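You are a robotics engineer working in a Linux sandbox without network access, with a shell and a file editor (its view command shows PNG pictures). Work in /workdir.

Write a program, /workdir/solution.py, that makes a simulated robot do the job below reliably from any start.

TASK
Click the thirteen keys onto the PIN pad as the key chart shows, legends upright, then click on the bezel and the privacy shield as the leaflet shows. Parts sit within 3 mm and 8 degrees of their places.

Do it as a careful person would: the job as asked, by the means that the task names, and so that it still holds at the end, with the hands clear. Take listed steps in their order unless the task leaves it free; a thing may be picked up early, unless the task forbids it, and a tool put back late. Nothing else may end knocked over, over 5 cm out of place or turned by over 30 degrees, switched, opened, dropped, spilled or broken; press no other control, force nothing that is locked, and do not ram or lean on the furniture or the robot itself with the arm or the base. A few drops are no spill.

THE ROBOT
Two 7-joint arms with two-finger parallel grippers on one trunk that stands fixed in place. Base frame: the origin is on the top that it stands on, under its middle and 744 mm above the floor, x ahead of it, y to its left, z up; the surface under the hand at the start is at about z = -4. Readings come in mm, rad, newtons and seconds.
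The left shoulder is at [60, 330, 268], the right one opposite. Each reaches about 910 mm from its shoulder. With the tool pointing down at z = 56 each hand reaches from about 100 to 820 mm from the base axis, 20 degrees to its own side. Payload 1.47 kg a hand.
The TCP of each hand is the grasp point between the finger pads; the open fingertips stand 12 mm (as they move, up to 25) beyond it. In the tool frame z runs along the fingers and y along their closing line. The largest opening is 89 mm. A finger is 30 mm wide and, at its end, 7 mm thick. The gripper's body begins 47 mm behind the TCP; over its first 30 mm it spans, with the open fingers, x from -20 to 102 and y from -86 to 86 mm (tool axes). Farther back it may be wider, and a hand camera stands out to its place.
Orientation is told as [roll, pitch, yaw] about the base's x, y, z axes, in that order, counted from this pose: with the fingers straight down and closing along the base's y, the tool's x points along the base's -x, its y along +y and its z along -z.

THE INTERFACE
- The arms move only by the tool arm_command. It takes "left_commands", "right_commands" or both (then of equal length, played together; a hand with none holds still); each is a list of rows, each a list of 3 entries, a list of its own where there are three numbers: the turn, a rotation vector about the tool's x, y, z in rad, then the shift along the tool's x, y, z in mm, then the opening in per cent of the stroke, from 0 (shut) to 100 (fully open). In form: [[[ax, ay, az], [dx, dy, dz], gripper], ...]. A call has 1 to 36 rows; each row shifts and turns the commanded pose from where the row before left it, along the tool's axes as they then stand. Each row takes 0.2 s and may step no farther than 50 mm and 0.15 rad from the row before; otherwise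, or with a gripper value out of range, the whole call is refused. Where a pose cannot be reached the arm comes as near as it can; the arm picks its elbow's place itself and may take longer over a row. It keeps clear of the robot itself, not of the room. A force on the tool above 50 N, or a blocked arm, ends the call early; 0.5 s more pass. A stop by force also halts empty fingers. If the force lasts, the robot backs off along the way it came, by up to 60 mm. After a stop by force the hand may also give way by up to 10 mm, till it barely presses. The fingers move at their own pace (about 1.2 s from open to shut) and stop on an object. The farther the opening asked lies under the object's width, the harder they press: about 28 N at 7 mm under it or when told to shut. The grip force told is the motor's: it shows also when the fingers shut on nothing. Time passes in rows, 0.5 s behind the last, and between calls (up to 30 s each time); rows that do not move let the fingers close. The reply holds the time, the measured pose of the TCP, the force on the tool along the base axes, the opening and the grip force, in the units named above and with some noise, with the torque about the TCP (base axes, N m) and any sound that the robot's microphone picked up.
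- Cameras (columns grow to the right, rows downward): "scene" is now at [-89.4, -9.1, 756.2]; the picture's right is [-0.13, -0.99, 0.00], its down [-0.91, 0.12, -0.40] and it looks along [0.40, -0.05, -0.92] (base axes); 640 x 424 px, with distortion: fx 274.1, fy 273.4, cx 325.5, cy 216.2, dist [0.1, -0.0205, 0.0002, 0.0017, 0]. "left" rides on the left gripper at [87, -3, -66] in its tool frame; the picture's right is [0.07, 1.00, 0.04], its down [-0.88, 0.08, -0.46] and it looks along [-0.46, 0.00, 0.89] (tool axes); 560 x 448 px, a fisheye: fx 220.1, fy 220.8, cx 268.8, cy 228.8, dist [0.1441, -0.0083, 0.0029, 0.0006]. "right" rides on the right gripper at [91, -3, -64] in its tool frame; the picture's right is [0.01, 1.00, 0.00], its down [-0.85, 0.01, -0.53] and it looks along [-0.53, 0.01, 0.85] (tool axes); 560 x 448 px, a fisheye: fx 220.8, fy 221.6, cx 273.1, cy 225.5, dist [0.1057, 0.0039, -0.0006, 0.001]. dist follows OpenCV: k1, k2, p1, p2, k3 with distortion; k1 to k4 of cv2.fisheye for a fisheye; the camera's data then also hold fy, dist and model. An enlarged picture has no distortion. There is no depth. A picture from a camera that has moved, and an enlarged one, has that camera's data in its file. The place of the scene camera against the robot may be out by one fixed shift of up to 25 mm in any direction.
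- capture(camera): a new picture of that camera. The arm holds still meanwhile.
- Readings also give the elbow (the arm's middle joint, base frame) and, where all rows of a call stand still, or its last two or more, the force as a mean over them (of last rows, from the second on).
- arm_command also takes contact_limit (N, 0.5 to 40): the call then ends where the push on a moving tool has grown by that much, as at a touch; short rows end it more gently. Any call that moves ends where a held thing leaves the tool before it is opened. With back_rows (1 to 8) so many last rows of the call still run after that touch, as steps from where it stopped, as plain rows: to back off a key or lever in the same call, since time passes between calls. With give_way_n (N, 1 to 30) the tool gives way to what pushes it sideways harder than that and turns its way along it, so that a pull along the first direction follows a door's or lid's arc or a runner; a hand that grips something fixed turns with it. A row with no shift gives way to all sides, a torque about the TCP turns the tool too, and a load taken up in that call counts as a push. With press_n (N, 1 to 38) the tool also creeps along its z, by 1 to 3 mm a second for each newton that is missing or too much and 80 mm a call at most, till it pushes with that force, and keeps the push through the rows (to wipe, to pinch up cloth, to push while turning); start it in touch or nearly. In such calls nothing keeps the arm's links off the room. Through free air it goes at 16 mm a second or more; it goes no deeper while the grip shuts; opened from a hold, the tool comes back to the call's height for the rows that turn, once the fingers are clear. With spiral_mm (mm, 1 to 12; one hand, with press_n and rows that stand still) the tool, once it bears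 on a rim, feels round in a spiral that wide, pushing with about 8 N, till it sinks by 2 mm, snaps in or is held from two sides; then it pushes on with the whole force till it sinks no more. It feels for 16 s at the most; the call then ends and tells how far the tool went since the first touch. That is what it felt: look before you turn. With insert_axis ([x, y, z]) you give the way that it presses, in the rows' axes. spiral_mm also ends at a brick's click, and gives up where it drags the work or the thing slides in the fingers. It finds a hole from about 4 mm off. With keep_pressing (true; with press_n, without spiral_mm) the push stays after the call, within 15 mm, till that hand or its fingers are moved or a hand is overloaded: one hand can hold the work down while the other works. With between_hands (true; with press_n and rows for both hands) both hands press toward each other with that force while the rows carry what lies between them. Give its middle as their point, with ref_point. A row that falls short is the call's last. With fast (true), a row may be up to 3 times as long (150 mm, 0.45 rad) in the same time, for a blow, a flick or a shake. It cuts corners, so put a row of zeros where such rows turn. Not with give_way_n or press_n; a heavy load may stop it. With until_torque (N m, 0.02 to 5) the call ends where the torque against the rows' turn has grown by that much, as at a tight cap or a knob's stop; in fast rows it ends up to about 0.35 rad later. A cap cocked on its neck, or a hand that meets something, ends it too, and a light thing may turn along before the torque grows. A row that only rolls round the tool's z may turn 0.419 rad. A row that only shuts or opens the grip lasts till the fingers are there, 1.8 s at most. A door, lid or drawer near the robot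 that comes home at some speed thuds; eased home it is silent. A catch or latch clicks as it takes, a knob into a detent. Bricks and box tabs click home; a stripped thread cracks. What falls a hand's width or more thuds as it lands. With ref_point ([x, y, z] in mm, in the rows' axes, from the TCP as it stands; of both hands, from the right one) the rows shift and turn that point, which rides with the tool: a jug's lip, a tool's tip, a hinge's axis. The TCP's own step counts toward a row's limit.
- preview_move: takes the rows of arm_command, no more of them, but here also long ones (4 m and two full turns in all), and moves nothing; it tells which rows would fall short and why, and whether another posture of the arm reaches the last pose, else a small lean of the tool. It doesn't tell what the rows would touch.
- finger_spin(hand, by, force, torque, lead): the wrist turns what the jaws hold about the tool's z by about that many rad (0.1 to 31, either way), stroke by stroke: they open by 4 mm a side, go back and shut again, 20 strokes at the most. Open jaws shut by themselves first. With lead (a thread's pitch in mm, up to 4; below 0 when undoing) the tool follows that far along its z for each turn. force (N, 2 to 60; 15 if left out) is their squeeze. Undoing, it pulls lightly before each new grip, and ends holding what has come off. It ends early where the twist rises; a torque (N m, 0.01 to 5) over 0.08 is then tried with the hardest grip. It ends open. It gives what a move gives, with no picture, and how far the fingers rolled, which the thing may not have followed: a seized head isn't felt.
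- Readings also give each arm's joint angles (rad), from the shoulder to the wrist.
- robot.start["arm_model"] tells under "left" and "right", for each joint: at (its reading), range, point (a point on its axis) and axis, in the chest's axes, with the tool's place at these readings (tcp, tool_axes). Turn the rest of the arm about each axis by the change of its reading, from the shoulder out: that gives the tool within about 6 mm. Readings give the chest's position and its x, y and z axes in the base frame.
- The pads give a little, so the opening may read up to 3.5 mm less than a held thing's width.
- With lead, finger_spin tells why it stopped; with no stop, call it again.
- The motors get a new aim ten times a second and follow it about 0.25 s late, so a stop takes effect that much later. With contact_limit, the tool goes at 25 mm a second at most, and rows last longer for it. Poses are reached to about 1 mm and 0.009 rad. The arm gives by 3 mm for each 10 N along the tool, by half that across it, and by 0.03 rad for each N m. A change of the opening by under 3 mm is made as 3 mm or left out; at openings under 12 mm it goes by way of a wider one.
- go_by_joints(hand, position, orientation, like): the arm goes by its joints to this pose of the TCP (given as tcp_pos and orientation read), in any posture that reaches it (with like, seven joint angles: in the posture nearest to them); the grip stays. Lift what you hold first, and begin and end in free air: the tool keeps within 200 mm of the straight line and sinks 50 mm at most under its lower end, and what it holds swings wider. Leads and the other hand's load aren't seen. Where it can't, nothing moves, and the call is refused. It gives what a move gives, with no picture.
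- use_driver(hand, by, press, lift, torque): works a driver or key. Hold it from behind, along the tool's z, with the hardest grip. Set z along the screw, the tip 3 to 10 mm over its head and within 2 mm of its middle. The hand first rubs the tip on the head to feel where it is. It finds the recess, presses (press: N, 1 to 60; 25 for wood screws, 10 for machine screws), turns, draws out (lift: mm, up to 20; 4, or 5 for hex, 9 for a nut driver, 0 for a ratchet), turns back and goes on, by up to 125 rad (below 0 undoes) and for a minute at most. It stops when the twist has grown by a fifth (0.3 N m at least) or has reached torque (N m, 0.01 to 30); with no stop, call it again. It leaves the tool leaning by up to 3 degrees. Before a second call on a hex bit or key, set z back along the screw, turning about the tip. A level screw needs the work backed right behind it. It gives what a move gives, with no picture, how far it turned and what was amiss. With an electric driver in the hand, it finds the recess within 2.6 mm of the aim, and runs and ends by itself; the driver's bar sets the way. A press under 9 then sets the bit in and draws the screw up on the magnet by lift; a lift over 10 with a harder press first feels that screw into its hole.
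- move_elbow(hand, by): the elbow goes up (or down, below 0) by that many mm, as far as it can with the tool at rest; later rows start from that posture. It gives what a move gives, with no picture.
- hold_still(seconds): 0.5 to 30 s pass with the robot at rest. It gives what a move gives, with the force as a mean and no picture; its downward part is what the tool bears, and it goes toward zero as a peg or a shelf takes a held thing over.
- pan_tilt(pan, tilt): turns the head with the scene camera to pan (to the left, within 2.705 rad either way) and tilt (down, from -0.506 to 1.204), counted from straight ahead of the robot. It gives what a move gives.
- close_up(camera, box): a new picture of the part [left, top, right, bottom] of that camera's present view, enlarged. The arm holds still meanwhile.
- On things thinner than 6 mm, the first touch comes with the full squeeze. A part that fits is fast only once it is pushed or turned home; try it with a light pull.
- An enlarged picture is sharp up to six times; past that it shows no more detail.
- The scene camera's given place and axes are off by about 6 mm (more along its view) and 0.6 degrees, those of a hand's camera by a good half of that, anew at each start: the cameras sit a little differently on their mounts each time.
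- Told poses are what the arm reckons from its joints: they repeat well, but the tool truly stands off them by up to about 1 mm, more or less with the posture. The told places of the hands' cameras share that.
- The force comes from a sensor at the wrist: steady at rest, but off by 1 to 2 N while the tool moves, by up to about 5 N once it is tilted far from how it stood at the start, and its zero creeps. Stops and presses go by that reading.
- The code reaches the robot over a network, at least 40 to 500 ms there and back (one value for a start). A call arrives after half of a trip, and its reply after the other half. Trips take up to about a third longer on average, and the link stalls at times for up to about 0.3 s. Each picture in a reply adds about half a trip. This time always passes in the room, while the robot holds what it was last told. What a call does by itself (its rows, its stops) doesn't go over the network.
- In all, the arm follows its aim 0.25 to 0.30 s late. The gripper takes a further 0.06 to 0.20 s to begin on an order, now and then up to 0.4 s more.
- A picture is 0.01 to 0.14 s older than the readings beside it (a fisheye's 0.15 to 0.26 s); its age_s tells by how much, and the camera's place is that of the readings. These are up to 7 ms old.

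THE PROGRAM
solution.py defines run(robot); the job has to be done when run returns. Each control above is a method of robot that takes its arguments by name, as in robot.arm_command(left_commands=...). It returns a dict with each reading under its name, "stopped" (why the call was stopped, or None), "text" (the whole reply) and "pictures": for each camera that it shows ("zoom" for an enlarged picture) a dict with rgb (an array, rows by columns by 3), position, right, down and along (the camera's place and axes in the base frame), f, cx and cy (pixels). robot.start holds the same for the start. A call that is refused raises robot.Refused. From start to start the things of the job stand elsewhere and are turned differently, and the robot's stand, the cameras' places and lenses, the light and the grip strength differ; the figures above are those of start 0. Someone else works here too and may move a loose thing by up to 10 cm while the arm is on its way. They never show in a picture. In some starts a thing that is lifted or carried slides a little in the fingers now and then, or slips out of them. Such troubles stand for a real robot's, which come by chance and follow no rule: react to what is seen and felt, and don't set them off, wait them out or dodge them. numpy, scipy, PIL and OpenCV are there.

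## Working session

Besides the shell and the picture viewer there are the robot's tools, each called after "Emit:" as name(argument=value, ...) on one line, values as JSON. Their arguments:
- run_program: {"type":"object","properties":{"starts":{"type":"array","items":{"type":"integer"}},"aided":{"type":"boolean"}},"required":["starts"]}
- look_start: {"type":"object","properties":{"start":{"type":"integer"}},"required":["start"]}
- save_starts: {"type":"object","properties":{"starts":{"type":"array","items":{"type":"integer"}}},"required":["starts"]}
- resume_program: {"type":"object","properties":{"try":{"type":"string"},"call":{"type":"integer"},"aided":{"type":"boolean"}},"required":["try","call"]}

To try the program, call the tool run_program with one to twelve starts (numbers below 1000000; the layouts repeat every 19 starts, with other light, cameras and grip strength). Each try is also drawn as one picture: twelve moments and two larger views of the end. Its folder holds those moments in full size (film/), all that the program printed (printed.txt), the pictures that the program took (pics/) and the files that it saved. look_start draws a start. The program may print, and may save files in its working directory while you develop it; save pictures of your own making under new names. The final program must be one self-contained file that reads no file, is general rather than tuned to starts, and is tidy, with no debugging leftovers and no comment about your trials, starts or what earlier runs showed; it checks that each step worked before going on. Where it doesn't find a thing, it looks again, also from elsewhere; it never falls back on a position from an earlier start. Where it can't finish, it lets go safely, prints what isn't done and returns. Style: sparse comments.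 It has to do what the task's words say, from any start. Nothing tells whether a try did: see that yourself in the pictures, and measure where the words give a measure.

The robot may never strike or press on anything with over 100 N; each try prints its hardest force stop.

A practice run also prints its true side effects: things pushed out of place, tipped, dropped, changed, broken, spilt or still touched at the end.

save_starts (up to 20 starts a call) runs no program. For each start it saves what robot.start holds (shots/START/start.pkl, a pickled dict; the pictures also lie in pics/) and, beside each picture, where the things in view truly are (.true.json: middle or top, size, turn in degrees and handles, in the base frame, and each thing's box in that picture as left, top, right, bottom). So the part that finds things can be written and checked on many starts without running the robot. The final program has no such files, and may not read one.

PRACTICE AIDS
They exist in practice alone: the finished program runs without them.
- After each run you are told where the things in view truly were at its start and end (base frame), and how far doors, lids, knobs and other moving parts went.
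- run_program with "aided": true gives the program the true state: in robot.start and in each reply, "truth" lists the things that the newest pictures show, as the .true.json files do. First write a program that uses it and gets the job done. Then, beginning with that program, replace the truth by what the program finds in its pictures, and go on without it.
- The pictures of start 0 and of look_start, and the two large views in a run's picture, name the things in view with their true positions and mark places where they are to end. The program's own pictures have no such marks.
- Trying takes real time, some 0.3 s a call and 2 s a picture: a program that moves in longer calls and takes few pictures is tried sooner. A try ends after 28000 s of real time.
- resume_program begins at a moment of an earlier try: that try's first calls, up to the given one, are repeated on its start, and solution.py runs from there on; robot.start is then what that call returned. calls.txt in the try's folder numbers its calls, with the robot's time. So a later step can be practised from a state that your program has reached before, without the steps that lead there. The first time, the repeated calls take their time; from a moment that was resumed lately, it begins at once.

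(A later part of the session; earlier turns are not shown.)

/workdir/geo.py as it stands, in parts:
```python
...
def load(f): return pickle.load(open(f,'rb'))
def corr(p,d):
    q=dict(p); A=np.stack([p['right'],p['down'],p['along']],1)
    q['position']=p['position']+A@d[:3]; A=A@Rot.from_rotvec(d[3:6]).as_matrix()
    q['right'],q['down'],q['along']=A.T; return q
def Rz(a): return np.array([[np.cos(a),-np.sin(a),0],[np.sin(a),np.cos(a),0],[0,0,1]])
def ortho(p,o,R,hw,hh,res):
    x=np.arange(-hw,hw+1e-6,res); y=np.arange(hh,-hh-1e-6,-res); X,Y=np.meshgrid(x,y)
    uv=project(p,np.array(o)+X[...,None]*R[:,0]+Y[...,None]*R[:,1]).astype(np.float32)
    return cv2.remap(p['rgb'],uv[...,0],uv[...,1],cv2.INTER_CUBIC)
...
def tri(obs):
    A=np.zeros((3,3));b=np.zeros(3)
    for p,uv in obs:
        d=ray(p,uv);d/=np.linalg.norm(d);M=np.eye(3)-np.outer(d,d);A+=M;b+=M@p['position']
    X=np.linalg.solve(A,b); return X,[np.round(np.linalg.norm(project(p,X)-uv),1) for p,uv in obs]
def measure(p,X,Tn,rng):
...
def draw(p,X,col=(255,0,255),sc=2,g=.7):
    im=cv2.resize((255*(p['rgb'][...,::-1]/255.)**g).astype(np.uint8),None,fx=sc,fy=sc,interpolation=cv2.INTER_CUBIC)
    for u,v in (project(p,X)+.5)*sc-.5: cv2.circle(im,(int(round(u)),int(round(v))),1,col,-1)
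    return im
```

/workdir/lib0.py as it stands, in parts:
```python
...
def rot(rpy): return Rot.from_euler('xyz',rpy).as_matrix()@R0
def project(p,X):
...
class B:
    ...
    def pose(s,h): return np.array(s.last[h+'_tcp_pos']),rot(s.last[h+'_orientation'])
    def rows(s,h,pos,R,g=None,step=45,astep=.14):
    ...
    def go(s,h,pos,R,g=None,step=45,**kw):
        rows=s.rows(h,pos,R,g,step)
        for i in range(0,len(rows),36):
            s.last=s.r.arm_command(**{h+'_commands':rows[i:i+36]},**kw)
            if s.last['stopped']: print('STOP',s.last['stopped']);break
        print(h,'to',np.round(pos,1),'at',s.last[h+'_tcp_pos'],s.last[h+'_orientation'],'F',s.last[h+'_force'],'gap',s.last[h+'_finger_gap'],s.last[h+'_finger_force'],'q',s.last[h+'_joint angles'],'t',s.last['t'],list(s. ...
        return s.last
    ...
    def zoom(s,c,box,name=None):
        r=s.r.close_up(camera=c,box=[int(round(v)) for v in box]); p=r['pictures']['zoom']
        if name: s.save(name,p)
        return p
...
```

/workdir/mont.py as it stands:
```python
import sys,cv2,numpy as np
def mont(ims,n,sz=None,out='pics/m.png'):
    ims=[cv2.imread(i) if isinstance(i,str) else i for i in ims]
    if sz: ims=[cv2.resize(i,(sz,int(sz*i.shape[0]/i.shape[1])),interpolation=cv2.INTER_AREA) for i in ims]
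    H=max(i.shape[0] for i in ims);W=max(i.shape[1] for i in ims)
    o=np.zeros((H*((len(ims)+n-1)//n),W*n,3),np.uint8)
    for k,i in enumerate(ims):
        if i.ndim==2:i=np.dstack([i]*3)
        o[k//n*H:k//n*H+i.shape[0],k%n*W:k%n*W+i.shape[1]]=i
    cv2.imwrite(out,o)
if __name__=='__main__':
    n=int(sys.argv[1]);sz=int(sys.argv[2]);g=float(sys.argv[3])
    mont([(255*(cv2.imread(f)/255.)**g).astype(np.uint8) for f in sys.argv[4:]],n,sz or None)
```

View /workdir/pics/m.png

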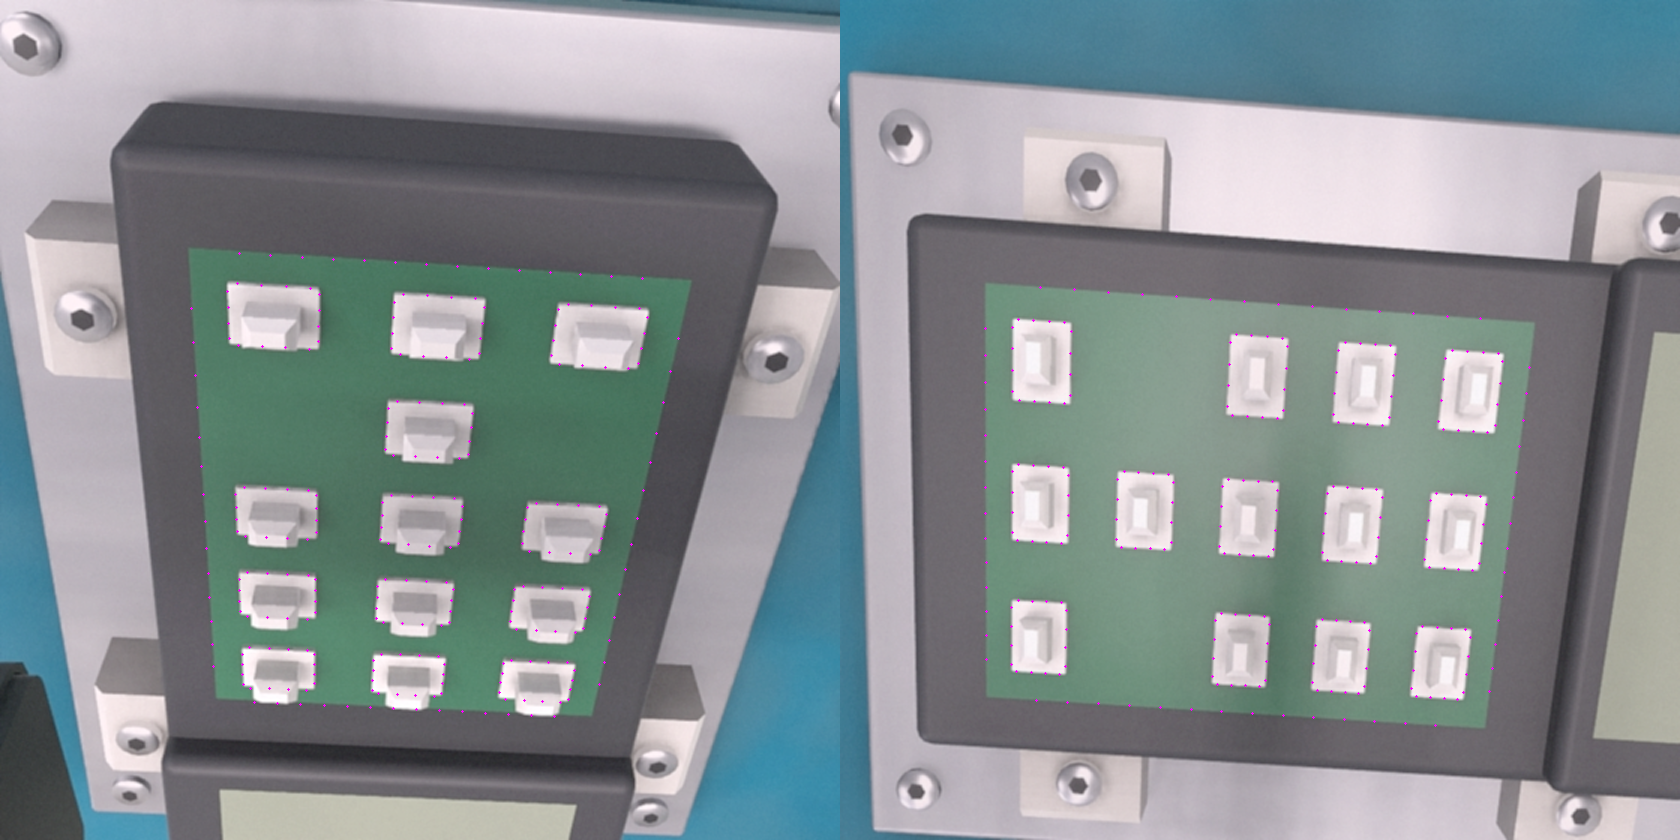

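```bash
cd /workdir; cat lib0.py > solution.py; cat >> solution.py <<'E'
def run(robot):
    b=B(robot); d=np.radians; h='right'
    Z=[0,0,0]
    def show(tag):
        r=b.last; print(tag,r[h+'_tcp_pos'],r[h+'_orientation'],r[h+'_force'],r[h+'_finger_gap'],r['t'],r['stopped'])
    def cmd(rows,**k):
        b.last=robot.arm_command(**{h+'_commands':rows},**k)
    b.go(h,[400,-300,60],rot([0,0,0]))
    for i in range(2): cmd([[Z,Z,100]]); show('zero')
    b.last=robot.hold_still(seconds=1); show('hold')
    for i in range(4): cmd([[Z,[.2,0,0],100]]); show('x.2')
    for i in range(4): cmd([[Z,[-.2,0,0],100]]); show('x-.2')
    for i in range(3): cmd([[Z,[0,.3,0],100]]); show('y.3')
    for i in range(3): cmd([[Z,[0,0,3],100]]); show('z3')
    for i in range(3): b.go(h,[400,-300,60],rot([0,0,0]))
    for g in [100,93,86,60,28,19,12,0]:
        cmd([[Z,Z,g]])
        b.go(h,[400,-300,26],rot([0,0,0]),g=g)
        cmd([[Z,[0,0,1],g]]*25,contact_limit=3); show(f'touch{g}')
        if g==0: print(b.last['text'][:300], list(b.last))
        b.last=robot.hold_still(seconds=.5); show('hold')
        cmd([[Z,[0,0,-25],g]])
        if g in(0,19,100): b.zoom(h,[130,200,410,400] if g==100 else [235,240,325,330],f'f{g}')
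    b.go(h,[300,-100,120],rot([0,0,0]),g=30)
    def prev(h,*ws):
        p,R=b.pose(h); rows=[]
        for q,rpy in ws:
            Rn=rot(rpy); rows.append([Rot.from_matrix(R.T@Rn).as_rotvec().tolist(),(R.T@(np.array(q)-p)).tolist(),30]); p,R=np.array(q,float),Rn
        r=robot.preview_move(**{h+'_commands':rows}); print('PREV',ws,'\n  ',{k:v for k,v in r.items()})
    prev(h,([400,-200,30],[0,0,-1]))
    prev(h,([400,-200,30],[0,0,2]))
    prev(h,([150,-280,30],[0,0,-1]))
    prev(h,([428,177,200],[0,0,-1]))
    prev(h,([200,0,100],[0,0,-3]),([60,0,100],[0,0,-3]),([60,0,25],[0,0,-3]))
    prev(h,([200,0,100],[0,0,-3]),([93,0,100],[0,0,-3]),([93,0,25],[0,0,-3]))
    prev(h,([200,0,100],[0,0,0]),([93,0,100],[0,0,0]),([93,0,25],[0,0,0]))
E
```

```text
(no output)
```

Emit:
run_program(starts=[0])

```text
start 0: the program ran to its end; ended at 93 s after 72 calls; force stops 0; side effects: none; picture: runs/004_start0/film.png
truly, at the start (base frame, mm): number one key middle [470.0, 181.0, 2.0], turned -147.0 degrees; number two key middle [368.0, -236.0, 2.0], turned 117.0 degrees; number three key middle [300.0, 130.0, 2.0], turned 169.0 degrees; number four key middle [382.0, -155.0, 2.0], turned -3.0 degrees; number five key middle [167.0, 273.0, 2.0], turned -23.0 degrees; number six key middle [189.0, 121.0, 2.0], turned 24.0 degrees; number seven key middle [143.0, 38.0, 2.0], turned 155.0 degrees; number eight key middle [210.0, -154.0, 2.0], turned 157.0 degrees; number nine key middle [296.0, -123.0, 2.0], turned -91.0 degrees; number zero key middle [261.0, 119.0, 2.0], turned 125.0 degrees; cancel key middle [289.0, 179.0, 2.0], turned 89.0 degrees; clear key middle [313.0, -330.0, 2.0], turned -87.0 degrees; enter key middle [177.0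, -179.0, 2.0], turned -154.0 degrees; key bezel middle [111.0, -56.0, 4.0], turned 78.0 degrees; privacy shield middle [389.0, 170.0, 14.0], turned 76.0 degrees; key chart middle [613.0, 193.0, 129.0], turned -93.0 degrees
truly, at the end (base frame, mm): number one key middle [470.0, 181.0, 2.0], turned -147.0 degrees; number two key middle [368.0, -236.0, 2.0], turned 117.0 degrees; number three key middle [300.0, 130.0, 2.0], turned 169.0 degrees; number four key middle [382.0, -155.0, 2.0], turned -3.0 degrees; number five key middle [167.0, 273.0, 2.0], turned -23.0 degrees; number six key middle [189.0, 121.0, 2.0], turned 24.0 degrees; number seven key middle [143.0, 38.0, 2.0], turned 155.0 degrees; number eight key middle [210.0, -154.0, 2.0], turned 157.0 degrees; number nine key middle [296.0, -123.0, 2.0], turned -91.0 degrees; number zero key middle [261.0, 119.0, 2.0], turned 125.0 degrees; cancel key middle [289.0, 179.0, 2.0], turned 89.0 degrees; clear key middle [313.0, -330.0, 2.0], turned -87.0 degrees; enter key middle [177.0, -179.0, 2.0], turned -154.0 degrees; key bezel middle [111.0, -56.0, 4.0], turned 78.0 degrees; privacy shield middle [389.0, 170.0, 14.0], turned 76.0 degrees; key chart middle [613.0, 193.0, 129.0], turned -93.0 degrees
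her posture of the arm reaches the last pose)', 'right hand would fall short': 'row 1 (row 1: joint 7 at its end (1 is at the shoulder); short by 54.0 mm and 0.646 rad; another posture of the arm reaches the last pose)', 'pictures': {}}
PREV (([150, -280, 30], [0, 0, -1]),) 
   {'stopped': None, 'text': 'right hand would fall short: row 1 (row 1: joint 4 at its end (1 is at the shoulder); short by 78.0 mm and 0.297 rad; no clear posture reaches the last pose from here)', 'right hand would fall short': 'row 1 (row 1: joint 4 at its end (1 is at the shoulder); short by 78.0 mm and 0.297 rad; no clear posture reaches the last pose from here)', 'pictures': {}}
PREV (([428, 177, 200], [0, 0, -1]),) 
   {'stopped': None, 'text': 'right hand would fall short: row 1 (row 1: the arm would meet the other arm; short by 94.0 mm and 0.297 rad; no clear posture reaches the last pose from here; it does with the tool turned by [0.436, 0.279, 0.0] rad about the base axes)', 'right hand would fall short': 'row 1 (row 1: the arm would meet the other arm; short by 94.0 mm and 0.297 rad; no clear posture reaches the last pose from here; it does with the tool turned by [0.436, 0.279, 0.0] rad about the base axes)', 'pictures': {}}
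PREV (([200, 0, 100], [0, 0, -3]), ([60, 0, 100], [0, 0, -3]), ([60, 0, 25], [0, 0, -3])) 
   {'stopped': None, 'text': "right hand would fall short: row 3 (row 3: the arm would meet the robot's body; short by 49.0 mm and 0.0 rad; no clear posture reaches the last pose from here)", 'right hand would fall short': "row 3 (row 3: the arm would meet the robot's body; short by 49.0 mm and 0.0 rad; no clear posture reaches the last pose from here)", 'pictures': {}}
PREV (([200, 0, 100], [0, 0, -3]), ([93, 0, 100], [0, 0, -3]), ([93, 0, 25], [0, 0, -3])) 
   {'stopped': None, 'text': 'every row is in reach', 'every row is in reach': '', 'pictures': {}}
PREV (([200, 0, 100], [0, 0, 0]), ([93, 0, 100], [0, 0, 0]), ([93, 0, 25], [0, 0, 0])) 
   {'stopped': None, 'text': "right hand would fall short: row 2, 3 (row 2: the arm would meet the robot's body; short by 12.0 mm and 0.0 rad; no clear posture reaches the last pose from here; it does with the tool turned by [0.0, 0.262, 0.0] rad about the base axes)", 'right hand would fall short': "row 2, 3 (row 2: the arm would meet the robot's body; short by 12.0 mm and 0.0 rad; no clear posture reaches the last pose from here; it does with the tool turned by [0.0, 0.262, 0.0] rad about the base axes)", 'pictures': {}}
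```

```bash
cd /workdir; cat runs/004_start0/printed.txt | cut -c1-600 | head -70
```

```text
right to [ 400 -300   60] at [400.0, -300.5, 59.5] [0.002, 0.004, 0.0] F [0.0, -0.1, -0.2] gap 88.8 0.0 q [1.114, -0.164, -1.07, 2.695, -0.278, 0.545, -2.854] t 1.9 []
zero [400.3, -300.1, 59.7] [0.0, 0.0, 0.0] [-0.1, -0.1, -0.3] 88.8 3.0 None
zero [400.3, -300.2, 59.7] [0.0, 0.0, 0.0] [-0.1, -0.1, -0.2] 88.8 4.0 None
hold [400.3, -300.1, 59.7] [0.0, 0.0, 0.0] [0.0, 0.0, -0.1] 88.8 5.8 None
x.2 [400.3, -300.1, 59.7] [0.0, 0.0, 0.0] [0.0, 0.0, -0.3] 88.8 6.9 None
x.2 [399.5, -300.1, 59.6] [0.0, 0.0, 0.0] [0.0, -0.3, -0.3] 88.8 7.9 None
x.2 [399.5, -300.1, 59.6] [0.0, 0.0, 0.0] [0.1, -0.3, -0.2] 88.8 8.9 None
x.2 [399.5, -300.1, 59.6] [0.0, 0.0, 0.0] [0.2, -0.3, -0.3] 88.8 9.9 None
x-.2 [399.5, -300.1, 59.6] [0.0, 0.0, 0.0] [0.2, -0.3, -0.4] 88.8 11.0 None
x-.2 [399.5, -300.1, 59.6] [0.0, 0.0, 0.0] [0.1, -0.4, -0.3] 88.8 12.1 None
x-.2 [399.5, -300.1, 59.6] [0.0, 0.0, 0.0] [0.1, -0.3, -0.2] 88.8 13.1 None
x-.2 [400.5, -300.4, 59.6] [0.0, 0.0, 0.0] [-0.1, -0.5, -0.2] 88.8 14.1 None
y.3 [400.5, -300.3, 59.6] [0.0, 0.0, 0.0] [-0.1, -0.5, -0.1] 88.8 15.2 None
y.3 [400.5, -299.1, 59.4] [0.0, 0.0, 0.0] [0.1, -0.6, -0.1] 88.8 16.3 None
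y.3 [400.5, -299.1, 59.4] [0.0, 0.0, 0.0] [0.2, -0.6, -0.2] 88.8 17.3 None
z3 [400.7, -299.2, 56.5] [0.0, 0.0, 0.0] [-0.1, -0.5, 0.0] 88.8 18.3 None
z3 [400.6, -299.2, 53.8] [0.0, 0.0, 0.0] [0.1, -0.1, 0.5] 88.8 19.3 None
z3 [400.3, -299.5, 51.2] [0.0, 0.0, 0.0] [0.0, -0.4, 0.1] 88.8 20.3 None
right to [ 400 -300   60] at [399.3, -299.0, 59.4] [0.0, 0.0, 0.0] F [0.1, -0.6, -0.1] gap 88.8 0.0 q [1.145, -0.178, -1.103, 2.698, -0.311, 0.545, -2.826] t 21.4 []
right to [ 400 -300   60] at [400.3, -300.6, 60.4] [0.0, 0.0, 0.0] F [0.2, -0.2, 0.0] gap 88.8 0.1 q [1.143, -0.18, -1.105, 2.695, -0.309, 0.55, -2.829] t 22.5 []
right to [ 400 -300   60] at [400.4, -300.6, 59.2] [0.0, 0.0, 0.0] F [0.0, -0.2, -0.1] gap 88.8 0.0 q [1.148, -0.175, -1.108, 2.695, -0.302, 0.545, -2.834] t 23.5 []
right to [ 400 -300   26] at [400.5, -299.7, 25.9] [0.0, 0.002, 0.0] F [0.3, -0.5, 0.4] gap 88.8 0.1 q [1.693, -0.447, -1.735, 2.649, -0.86, 0.595, -2.433] t 26.3 []
touch100 [399.9, -298.8, 8.5] [0.0, 0.0, 0.0] [0.0, -0.1, 0.5] 88.8 31.1 stopped in row 20 (right hand): the force on the tool changed by as much as was asked; the commanded pose now lies on the row's line, as far along as the tool got
hold [399.9, -298.9, 8.5] [0.0, 0.0, 0.0] [0.2, -0.2, 0.3] 88.8 32.4 None
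right to [ 400 -300   26] at [400.2, -300.3, 26.2] [0.0, 0.0, 0.0] F [0.2, -0.5, 0.0] gap 82.8 0.1 q [1.688, -0.44, -1.733, 2.653, -0.857, 0.59, -2.438] t 36.2 []
touch93 [399.8, -300.4, 10.9] [0.0, 0.0, 0.0] [0.2, -0.6, 0.4] 82.8 40.4 stopped in row 17 (right hand): the force on the tool changed by as much as was asked; the commanded pose now lies on the row's line, as far along as the tool got
hold [399.7, -300.4, 10.9] [0.0, 0.0, 0.0] [0.1, -0.7, 0.4] 82.8 41.7 None
right to [ 400 -300   26] at [400.5, -300.4, 26.5] [0.0, 0.0, 0.0] F [-0.1, -0.7, 0.1] gap 76.8 0.1 q [1.688, -0.436, -1.731, 2.653, -0.852, 0.588, -2.442] t 45.4 []
touch86 [400.0, -299.4, 12.9] [0.0, 0.0, 0.0] [0.0, -0.5, 0.7] 76.8 49.4 stopped in row 16 (right hand): the force on the tool changed by as much as was asked; the commanded pose now lies on the row's line, as far along as the tool got
hold [399.9, -299.4, 12.9] [0.0, 0.0, 0.0] [0.1, -0.2, 0.7] 76.8 50.7 None
right to [ 400 -300   26] at [400.6, -300.6, 26.4] [0.0, 0.0, 0.0] F [0.2, -0.3, 0.1] gap 52.8 0.1 q [1.691, -0.433, -1.735, 2.653, -0.845, 0.585, -2.447] t 54.5 []
touch60 [400.6, -300.0, 18.7] [0.0, 0.0, 0.0] [-0.2, -0.1, 0.3] 52.8 57.3 stopped in row 10 (right hand): the force on the tool changed by as much as was asked; the commanded pose now lies on the row's line, as far along as the tool got
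hold [400.5, -299.9, 18.7] [0.0, 0.0, 0.0] [-0.1, -0.1, 0.2] 52.8 58.7 None
right to [ 400 -300   26] at [400.1, -300.0, 27.0] [0.0, 0.002, 0.0] F [0.1, -0.1, 0.3] gap 24.8 0.0 q [1.688, -0.422, -1.73, 2.656, -0.829, 0.579, -2.456] t 62.3 []
touch28 [399.8, -300.2, 21.3] [0.0, 0.0, 0.0] [-0.2, -0.5, 0.9] 24.8 64.5 stopped in row 7 (right hand): the force on the tool changed by as much as was asked; the commanded pose now lies on the row's line, as far along as the tool got
hold [399.7, -300.2, 21.3] [0.0, 0.0, 0.0] [-0.1, -0.3, 0.5] 24.8 65.8 None
right to [ 400 -300   26] at [399.9, -299.7, 25.0] [0.0, 0.002, 0.002] F [0.2, 0.0, -0.3] gap 16.8 0.1 q [1.71, -0.408, -1.751, 2.658, -0.819, 0.564, -2.464] t 69.3 []
touch19 [401.1, -299.9, 21.5] [0.0, 0.0, 0.0] [-0.1, -0.4, 0.2] 16.8 71.4 stopped in row 6 (right hand): the force on the tool changed by as much as was asked; the commanded pose now lies on the row's line, as far along as the tool got
hold [399.8, -299.7, 21.5] [0.0, 0.0, 0.0] [0.1, -0.4, 0.7] 16.8 72.7 None
right to [ 400 -300   26] at [400.2, -300.5, 26.3] [0.0, 0.002, 0.0] F [-0.1, -0.6, 0.0] gap 10.8 0.0 q [1.702, -0.396, -1.742, 2.66, -0.798, 0.559, -2.48] t 76.8 []
touch12 [399.7, -300.2, 21.4] [0.0, 0.0, 0.0] [0.4, -0.6, 0.0] 10.8 79.0 stopped in row 7 (right hand): the force on the tool changed by as much as was asked; the commanded pose now lies on the row's line, as far along as the tool got
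hold [399.7, -300.2, 21.4] [0.0, 0.0, 0.0] [0.3, -0.5, 0.1] 10.8 80.3 None
right to [ 400 -300   26] at [399.3, -300.2, 26.2] [0.0, 0.002, 0.0] F [0.2, -0.2, 0.2] gap 0.0 22.5 q [1.703, -0.38, -1.74, 2.665, -0.78, 0.55, -2.492] t 83.7 []
touch0 [399.7, -299.1, 20.6] [0.0, 0.0, 0.0] [0.0, -0.5, 0.4] 0.0 86.2 stopped in row 8 (right hand): the force on the tool changed by as much as was asked; the commanded pose now lies on the row's line, as far along as the tool got
t: 86.2
left_tcp_pos: [428.0, 177.3, 244.9]
left_orientation: [-0.001, 0.0, 0.002]
left_force: [0.0, 0.1, -0.1]
left_wrist_torque: [-0.01, 0.0, 0.0]
left_finger_gap: 88.8
left_finger_force: 0.0
left_joint angles: [1.302, -0.375, -0.812, 2.243, -0.291, 1.178, -2.499]
left_elbow: [76.9, 411.1, 554.0]
 ['stopped', 'text', 't', 'left_tcp_pos', 'left_orientation', 'left_force', 'left_wrist_torque', 'left_finger_gap', 'left_finger_force', 'left_joint angles', 'left_elbow', 'right_tcp_pos', 'right_orientation', 'right_force', 'right_wrist_torque', 'right_finger_gap', 'right_finger_force', 'right_joint angles', 'right_elbow', "right joints allow a turn about the tool's z of", 'chest position', 'chest axes', 'head pan, tilt', 'stopped in row 8 (right hand)', 'pictures']
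hold [399.2, -300.0, 20.5] [0.0, 0.0, 0.0] [0.0, -0.6, 0.2] 0.0 87.6 None
right to [ 300 -100  120] at [300.2, -99.0, 119.2] [-0.003, -0.001, 0.0] F [0.3, -0.8, -0.3] gap 26.8 0.1 q [1.646, -0.442, -0.899, 2.658, -0.476, 0.831, -2.009] t 91.2 []
PREV (([400, -200, 30], [0, 0, -1]),) 
   {'stopped': None, 'text': 'every row is in reach', 'every row is in reach': '', 'pictures': {}}
PREV (([400, -200, 30], [0, 0, 2]),) 
   {'stopped': None, 'text': 'right hand would fall short: row 1 (row 1: joint 7 at its end (1 is at the shoulder); short by 54.0 mm and 0.646 rad; another posture of the arm reaches the last pose)', 'right hand would fall short': 'row 1 (row 1: joint 7 at its end (1 is at the shoulder); short by 54.0 mm and 0.646 rad; another posture of the arm reaches the last pose)', 'pictures': {}}
PREV (([150, -280, 30], [0, 0, -1]),) 
   {'stopped': None, 'text': 'right hand would fall short: row 1 (row 1: joint 4 at its end (1 is at the shoulder); short by 78.0 mm and 0.297 rad; no clear posture reaches the last pose from here)', 'right hand would fall short': 'row 1 (row 1: joint 4 at its end (1 is at the shoulder); short by 78.0 mm and 0.297 rad; no clear posture reaches the last pose from here)', 'pictures': {}}
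PREV (([428, 177, 200], [0, 0, -1]),) 
   {'stopped': None, 'text': 'right hand would fall short: row 1 (row 1: the arm would meet the other arm; short by 94.0 mm and 0.297 rad; no clear posture reaches the last pose from here; it does with the tool turned by [0.436, 0.279, 0.0] rad about the base axes)', 'right hand would fall short': 'row 1 (row 1: the arm would meet the other arm; short by 94.0 mm and 0.297 rad; no clear posture reaches the last pose from here; it does with the tool turned by [0.436, 0.279, 0.0] rad about the base axes)', 'pictures': {}}
PREV (([200, 0, 100], [0, 0, -3]), ([60, 0, 100], [0, 0, -3]), ([60, 0, 25], [0, 0, -3])) 
   {'stopped': None, 'text': "right hand would fall short: row 3 (row 3: the arm would meet the robot's body; short by 49.0 mm and 0.0 rad; no clear posture reaches the last pose from here)", 'right hand would fall short': "row 3 (row 3: the arm would meet the robot's body; short by 49.0 mm and 0.0 rad; no clear posture reaches the last pose from here)", 'pictures': {}}
PREV (([200, 0, 100], [0, 0, -3]), ([93, 0, 100], [0, 0, -3]), ([93, 0, 25], [0, 0, -3])) 
   {'stopped': None, 'text': 'every row is in reach', 'every row is in reach': '', 'pictures': {}}
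PREV (([200, 0, 100], [0, 0, 0]), ([93, 0, 100], [0, 0, 0]), ([93, 0, 25], [0, 0, 0])) 
   {'stopped': None, 'text': "right hand would fall short: row 2, 3 (row 2: the arm would meet the robot's body; short by 12.0 mm and 0.0 rad; no clear posture reaches the last pose from here; it does with the tool turned by [0.0, 0.262, 0.0] rad about the base axes)", 'right hand would fall short': "row 2, 3 (row 2: the arm would meet the robot's body; short by 12.0 mm and 0.0 rad; no clear posture reaches the last pose from here; it does with the tool turned by [0.0, 0.262, 0.0] rad about the base axes)", 'pictures': {}}
```

```bash
cd /workdir; d=runs/004_start0; python3 mont.py 3 0 0.5 $d/f0.png $d/f19.png $d/f100.png
```

```text
(no output)
```

View /workdir/pics/m.png

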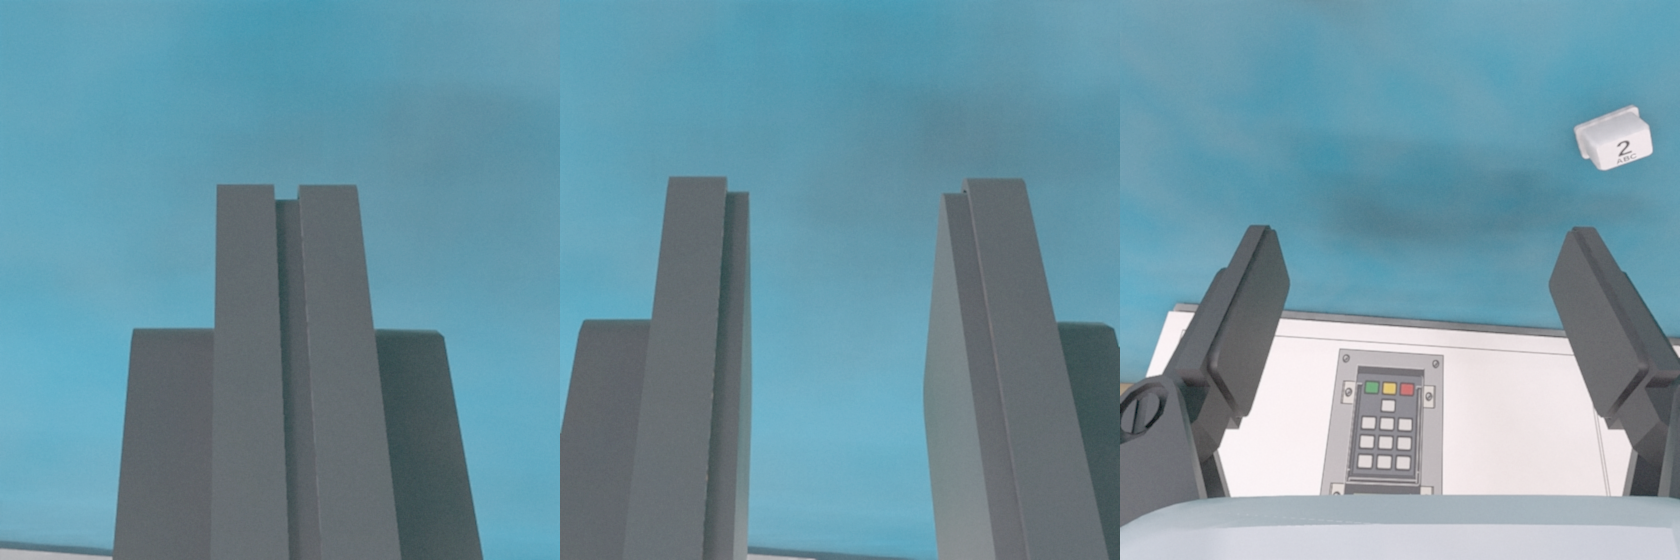

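```bash
cd /workdir; cat > tri1.py <<'E'
from geo import *
d='runs/003_start0/'
x=np.load('cal0r.npy')
B=[corr(load(d+f'bez{i}.pkl'),x[:6]) for i in range(6)]
R=Rz(np.radians(78));o=np.array([111,-56,-4.])
def T(name,P,obs,R,o):
    X,e=tri([(P[i],np.array(uv)%560) for i,uv in obs.items()]);print(name,(R.T@(X-o)).round(1),e)
T('rim top corner A',B,{0:(367,538),1:(938,468),2:(1405,491),3:(218,1043)},R,o)
T('rim top corner B',B,{0:(153,498),1:(690,437),3:(65,885)},R,o)
T('rim top end A',B,{0:(456,287),1:(1035,265),3:(465,957)},R,o)
T('rim foot end A',B,{0:(445,279),1:(1024,249),3:(453,936)},R,o)
T('rim top end B',B,{0:(175,212),1:(727,212)},R,o)
T('win 0',B,{0:(305,312),1:(868,274),2:(1366,290),3:(354,867),4:(919,934),5:(1427,962)},R,o)
T('win fr',B,{0:(321,243),1:(884,221),2:(1320,248),3:(416,843),4:(977,945),5:(1441,1008)},R,o)
S=[load(d+f'sh{i}.pkl') for i in range(6)]
R=Rz(np.radians(76));o=np.array([389,170,-4.])
T('sh top knee outer A',S,{0:(136,362),2:(1272,257),4:(1017,888)},R,o)
T('sh top back outer A',S,{0:(173,151),1:(718,192),2:(1459,171),4:(964,1049)},R,o)
T('sh back shoulder A',S,{0:(196,137),1:(748,115),2:(1492,120)},R,o)
T('sh front top A',S,{0:(137,446),1:(676,370),2:(1192,245),4:(1032,745)},R,o)
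T('sh top knee outer B',S,{0:(388,452),1:(980,430),2:(1426,464),3:(189,1002),4:(674,838)},R,o)
T('sh top back outer B',S,{0:(469,276),1:(1063,295),2:(1590,414),3:(357,1046),4:(671,1008)},R,o)
T('sh front top B',S,{0:(340,516),1:(932,438),2:(1340,429),3:(103,919),4:(699,695)},R,o)
T('sh back shoulder B',S,{0:(461,252),1:(1062,215),2:(1606,347),3:(385,990)},R,o)
T('sh stop top B',S,{0:(326,500),1:(919,423),2:(1339,413),3:(115,904),4:(725,702)},R,o)
P=[corr(corr(load(d+f'pad{i}.pkl'),x[:6]),x[19+6*i:25+6*i]) for i in range(8)]
R=Rz(x[9]);o=x[6:9]
ims=[]
def grid(im,step):
    im=im[...,::-1].copy()
    for k in range(0,im.shape[0],step): im[k,::4]=(255,0,255) if k%(5*step) else (0,0,255); im[::4,k]=(255,0,255) if k%(5*step) else (0,0,255)
    return im
ims.append(grid(ortho(P[3],o+R@[0,0,4],R,10,10,.04),25))
ims.append(grid(ortho(P[1],o+R@[0,17,0],R[:,[0,2,1]],10,10,.04),25))
ims.append(grid(ortho(P[7],o+R@[0,0,0],R[:,[1,2,0]],10,10,.04),25))
for n,c,y in[('two',[368,-236,7],117),('nine',[296,-123,7],-91)]:
    ims.append(grid(ortho(corr(load(d+f'key_{n}.pkl'),x[:6]),c,Rz(np.radians(y)),12.5,12.5,.05),20))
p=corr(load('runs/002_start0/key9.pkl'),x[:6]);ims.append(grid(ortho(p,[296,-123,7],Rz(np.radians(-91)),12.5,12.5,.05),20))
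mont(ims,3)
E
python3 tri1.py | sed 's/np.float64//g'
```

```text
rim top corner A [-8.9 10.7 48.2] [(76.6), (66.9), (76.6), (62.1)]
rim top corner B [37.5 44.3 14.3] [(3.6), (3.6), (1.6)]
rim top end A [-36.8 -33.9  11.8] [(1.5), (4.5), (2.6)]
rim foot end A [-35.1 -33.9   5.8] [(5.0), (1.8), (4.0)]
rim top end B [ 36.8 -34.9  10.3] [(2.1), (2.3)]
win 0 [  0.6 -19.1   5.7] [(3.0), (2.7), (2.4), (3.2), (1.4), (0.2)]
win fr [  0.6 -36.1   5.7] [(4.5), (2.0), (3.2), (1.9), (1.4), (1.5)]
sh top knee outer A [-40.8 -13.8  33.8] [(6.2), (12.6), (20.5)]
sh top back outer A [-40.6  35.4  32.8] [(7.6), (8.8), (8.9), (16.2)]
sh back shoulder A [-38.9  46.2  14.4] [(1.4), (2.9), (1.9)]
sh front top A [-40.9 -44.6  12.1] [(6.1), (6.4), (5.1), (20.8)]
sh top knee outer B [ 42.7 -13.   32. ] [(6.1), (8.7), (4.7), (8.5), (18.0)]
sh top back outer B [42.2 36.4 32.6] [(6.5), (10.5), (5.1), (8.4), (15.2)]
sh front top B [ 42.4 -44.   11. ] [(5.4), (7.4), (0.6), (8.3), (16.3)]
sh back shoulder B [43.  46.9 12.5] [(5.2), (9.5), (0.7), (12.2)]
sh stop top B [ 36.4 -41.6   9.1] [(5.9), (8.4), (2.4), (7.0), (21.3)]
```

View /workdir/pics/m.png

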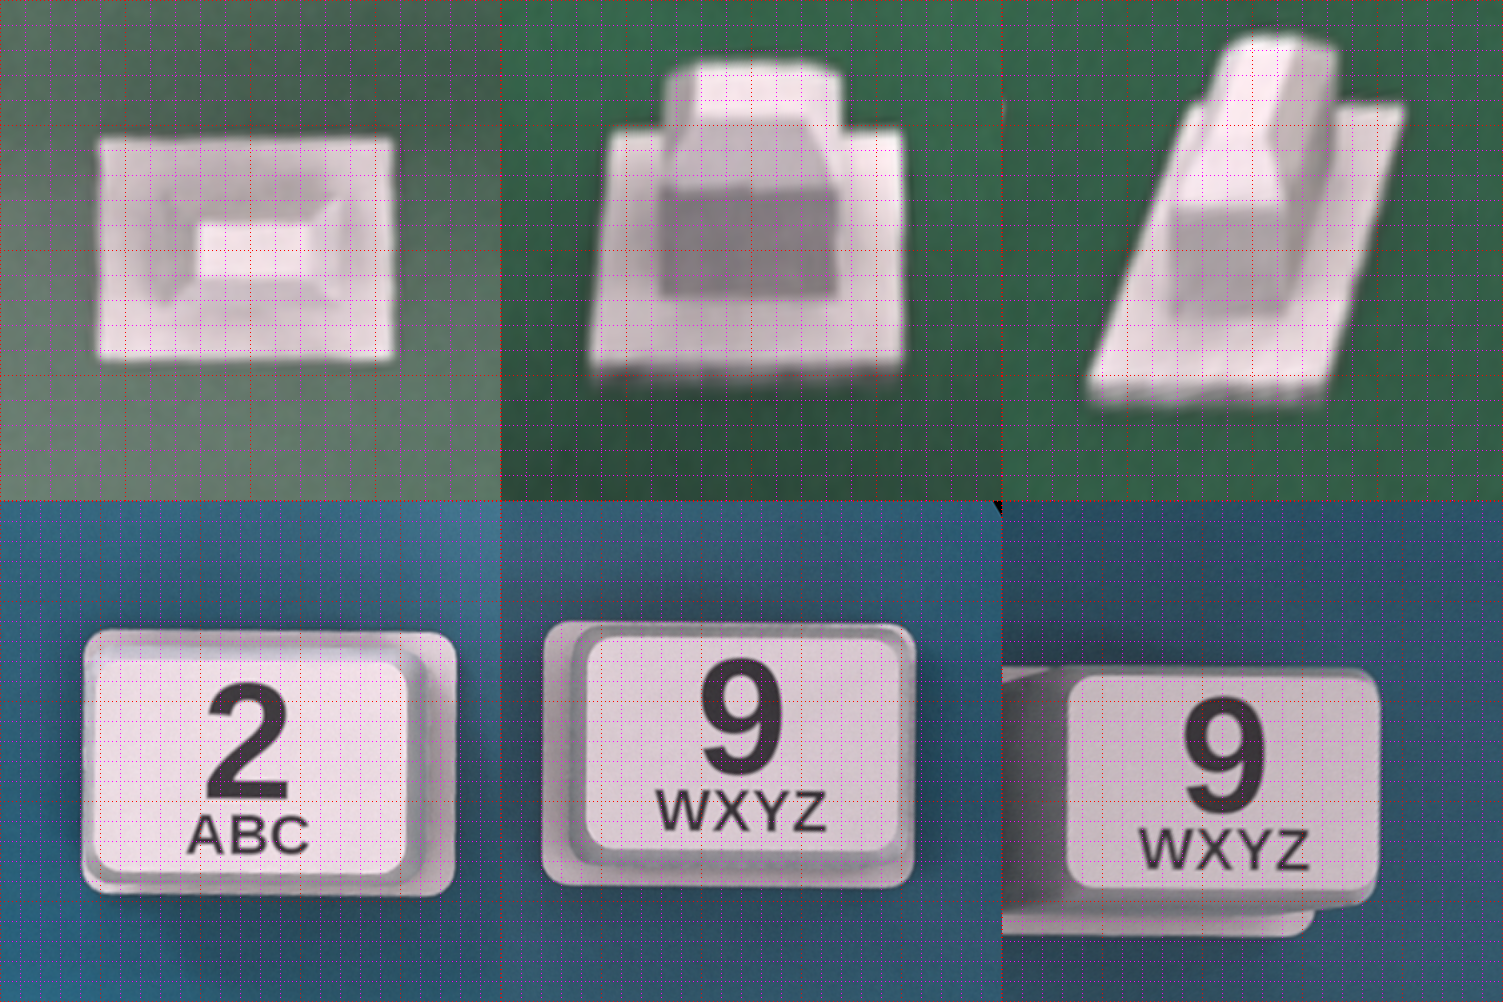

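```bash
cd /workdir; cat > pfit.py <<'E'
from geo import *
from scipy.spatial import ConvexHull
import sys
d='runs/003_start0/'
cal=np.load('cal0r.npy')[:6]
def box(x0,x1,y0,y1,z0,z1): return [(x,y,z) for x in(x0,x1) for y in(y0,y1) for z in(z0,z1)]
def rect(cx,cy,z,hw,hh,r):
    return [((cx-hw+r,cy+s*hh,z),(cx+hw-r,cy+s*hh,z)) for s in(-1,1)]+[((cx+s*hw,cy-hh+r,z),(cx+s*hw,cy+hh-r,z)) for s in(-1,1)]
G=[(i,j) for j in(2,1,0,-2) for i in(-1,0,1)]+[(0,-1)]
def key(g):
    E=rect(0,0,g['h'],g['tw'],g['th'],2)+rect(0,0,0,g['fw'],g['fh'],2)+rect(0,0,g['ft'],g['fw'],g['fh'],2)
    return E,[box(-8.5,8.5,-6,6,0,g['h']-1)+box(-g['tw'],g['tw'],-g['th'],g['th'],0,g['h']),box(-g['fw'],g['fw'],-g['fh'],g['fh'],0,g['ft'])]
def bezel(g):
    t=g['t'];E=rect(0,g['cy'],t,g['w'],g['h'],5)+rect(0,g['cy'],0,g['w'],g['h'],5)
    for i,j in G: E+=rect(22*i,17*j,t,g['ww'],g['wh'],2)
    S=[box(-g['w'],g['w'],g['cy']-g['h'],g['cy']+g['h'],0,t)]
    H,c,ch=g['H'],g['c'],g['ch']
    for s in(-1,1):
        pr=[(g['ri'],t),(g['ri'],H-ch),(g['ri']+c,H),(g['ro']-c,H),(g['ro'],H-ch),(g['ro'],t)]
        E+=[((s*a,-30,z),(s*a,42,z)) for a,z in pr]; S.append([(s*a,y,z) for a,z in pr for y in(g['rf'],g['bo'])])
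        E.append(((s*g['ri'],g['rf'],t),(s*g['ro'],g['rf'],t)))
    pr=[(g['bi'],t),(g['bi'],H-ch),(g['bi']+c,H),(g['bo']-c,H),(g['bo'],H-ch),(g['bo'],t)]
    E+=[((-33,a,z),(33,a,z)) for a,z in pr]; S.append([(x,a,z) for a,z in pr for x in(-37,37)])
    return E,S
def shield(g):
    E=[];S=[]
    pr=[(g['yf'],0),(g['yf'],g['zf']),(g['yk'],g['H']),(g['yb'],g['H']),(44.5,g['zb']),(44.5,0)]
    for s in(-1,1):
        for a in(g['wi'],g['wo']): E+=[((s*a,*pr[k]),(s*a,*pr[k-1])) for k in range(6)]
        S.append([(s*a,*q) for a in(g['wi'],g['wo']) for q in pr])
        S.append(box(s*g['si'],s*g['wi'],g['yf'],g['sy'],0,g['sz']))
        E+=[((s*g['si'],y,0),(s*g['si'],y,g['sz'])) for y in(g['yf'],g['sy'])]
        E+=[((s*g['si'],y,z),(s*g['wi'],y,z)) for y in(g['yf'],g['sy']) for z in(0,g['sz'])]
    E+=[((-37,y,z),(37,y,z)) for y in(g['bi'],44.5) for z in(0,g['bz'])]
    S.append(box(-39,39,g['bi'],44.5,0,g['bz']))
    return E,S
def hidden(X,c,S):
    v=c-X;v/=np.linalg.norm(v,axis=1,keepdims=True);h=np.zeros(len(X),bool)
    for s in S:
        e=ConvexHull(s).equations;a=X@e[:,:3].T+e[:,3]+.1;b=v@e[:,:3].T;b[abs(b)<1e-9]=1e-9;t=-a/b
        h|=np.where(b<0,t,0).max(1).clip(0)<np.where(b>0,t,1e9).min(1)
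    return h
def fit(fn,g0,P,poses,he,sig,rngs,step,free=.3):
    names=list(g0);E=np.array(fn(g0)[0],float);cnt=np.maximum(2,np.linalg.norm(E[:,0]-E[:,1],axis=1)/step).astype(int)
    idx=np.repeat(np.arange(len(E)),cnt);fr=np.concatenate([(np.arange(n)+1)/(n+1) for n in cnt])[:,None]
    n=len(names);x0=np.r_[[g0[k] for k in names],he,np.zeros(4+6*len(P))];x=x0.copy()
    def W(x,i,E=None):
        if E is None:E=np.array(fn(dict(zip(names,x)))[0],float)
        T=E[idx,1]-E[idx,0];X=E[idx,0]+fr*T;T=T/np.linalg.norm(T,axis=1,keepdims=True)
        q=poses[i]+x[n+6:n+10];R=Rz(q[3]);p=corr(corr(P[i],x[n:n+6]),x[n+10+6*i:n+16+6*i])
        return p,X@R.T+q[:3],T@R.T,X,R.T@(p['position']-q[:3])
    w=np.r_[[1/1.]*n,[1/sig]*3,[1/(sig*.003)]*3,1/2,1/2,1/2,1/.02,np.tile([1/free]*3+[1/.003]*3,len(P))]
    for rng in rngs:
        M=[];V=[];S=fn(dict(zip(names,x)))[1]
        for i in range(len(P)):
            p,X,T,L,c=W(x,i);m,nn,ok=measure(p,X,T,rng);vis=~hidden(L,c,S);M.append((m,nn,ok&vis));V.append(vis)
        def res(x):
            r=[];E=np.array(fn(dict(zip(names,x)))[0],float)
            for i in range(len(P)):
                p,X,*_=W(x,i,E);m,nn,ok=M[i];r.append(((project(p,X)-m)*nn).sum(1)[ok])
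            r=np.concatenate(r);r=r/(1+(r/(rng/4))**2)**.35
            return np.r_[r,(x-x0)*w*np.r_[[30 if rng>5 else 1]*n,np.ones(len(x)-n)]]
        s=least_squares(res,x,x_scale='jac',max_nfev=8);x=s.x
    print(np.median(abs(s.fun)).round(3),{k:round(float(v),2) for k,v in zip(names,x)},x[n:n+10].round(3))
    return [draw(W(x,i)[0],W(x,i)[1][V[i]],sc=1.5,g=.55) for i in range(len(P))]
if __name__=='__main__':
  w=sys.argv[1]
  if w=='key':
    L=[(d+'key_two.pkl',368,-236,117),(d+'key_nine.pkl',296,-123,-91),(d+'key_four.pkl',382,-155,-3),(d+'key_eight.pkl',210,-154,157),('runs/002_start0/key9.pkl',296,-123,-91),('runs/002_start0/key4.pkl',382,-155,-3),(d+'key_enter.pkl',177,-179,-154)]
    ims=fit(key,dict(h=11,tw=7.8,th=5.3,fw=10,fh=7,ft=1.2),[load(l[0]) for l in L],[np.array([l[1],l[2],-4,np.radians(l[3])]) for l in L],cal,.3,[14,14,10,8,6,4,3,3],1,1.)
    mont([ims[i][150:700,150:800] for i in(0,4,5)],3,out='pics/k.png')
  if w=='bez':
    ims=fit(bezel,dict(t=5.5,cy=2,w=42,h=50,ww=9,wh=6.5,H=16,c=.8,ch=1.5,ri=35,ro=38,rf=-32,bi=45,bo=48),[load(d+f'bez{i}.pkl') for i in range(6)],[np.array([113.1,-55.8,-4,np.radians(78)])]*6,cal,.3,[6,6,4,3,2,2,1.5,1.5],3,.6)
    mont([ims[i] for i in(1,3)],2,out='pics/b.png')
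  if w=='sh':
    ims=fit(shield,dict(yf=-44.5,zf=15,yk=-14,H=36,yb=35,zb=16,wi=38.4,wo=41.5,si=35,sy=-41.5,sz=12,bi=41.5,bz=14),[load(d+f'sh{i}.pkl') for i in range(6)],[np.array([389,170,-6,np.radians(76)])]*6,np.zeros(6),4,[20,20,15,15,10,8,6,6,4,3,3,2,2],2,.4)
    mont([ims[i] for i in(1,3)],2,out='pics/s.png')
E
python3 pfit.py key; python3 pfit.py bez; python3 pfit.py sh; python3 mont.py 1 1500 1 pics/b.png pics/s.png
```

```text
0.128 {'h': 11.02, 'tw': 8.09, 'th': 5.33, 'fw': 10.2, 'fh': 7.06, 'ft': 1.47} [-1.807 -4.795  2.791  0.002 -0.01   0.015  0.611 -0.158 -1.133 -0.013]
0.073 {'t': 5.96, 'cy': 1.99, 'w': 42.06, 'h': 50.05, 'ww': 8.91, 'wh': 6.42, 'H': 16.02, 'c': 1.26, 'ch': 0.12, 'ri': 34.95, 'ro': 37.48, 'rf': -32.26, 'bi': 44.97, 'bo': 47.49} [-1.539 -5.098  2.617  0.002 -0.01   0.015 -0.041  0.224 -0.578 -0.014]
0.06 {'yf': -44.0, 'zf': 15.91, 'yk': -14.02, 'H': 35.92, 'yb': 34.54, 'zb': 16.02, 'wi': 38.24, 'wo': 41.29, 'si': 33.96, 'sy': -40.94, 'sz': 11.9, 'bi': 41.64, 'bz': 14.83} [-2.046  0.595  1.671 -0.004 -0.005 -0.001  0.391 -0.094  0.384 -0.004]
```

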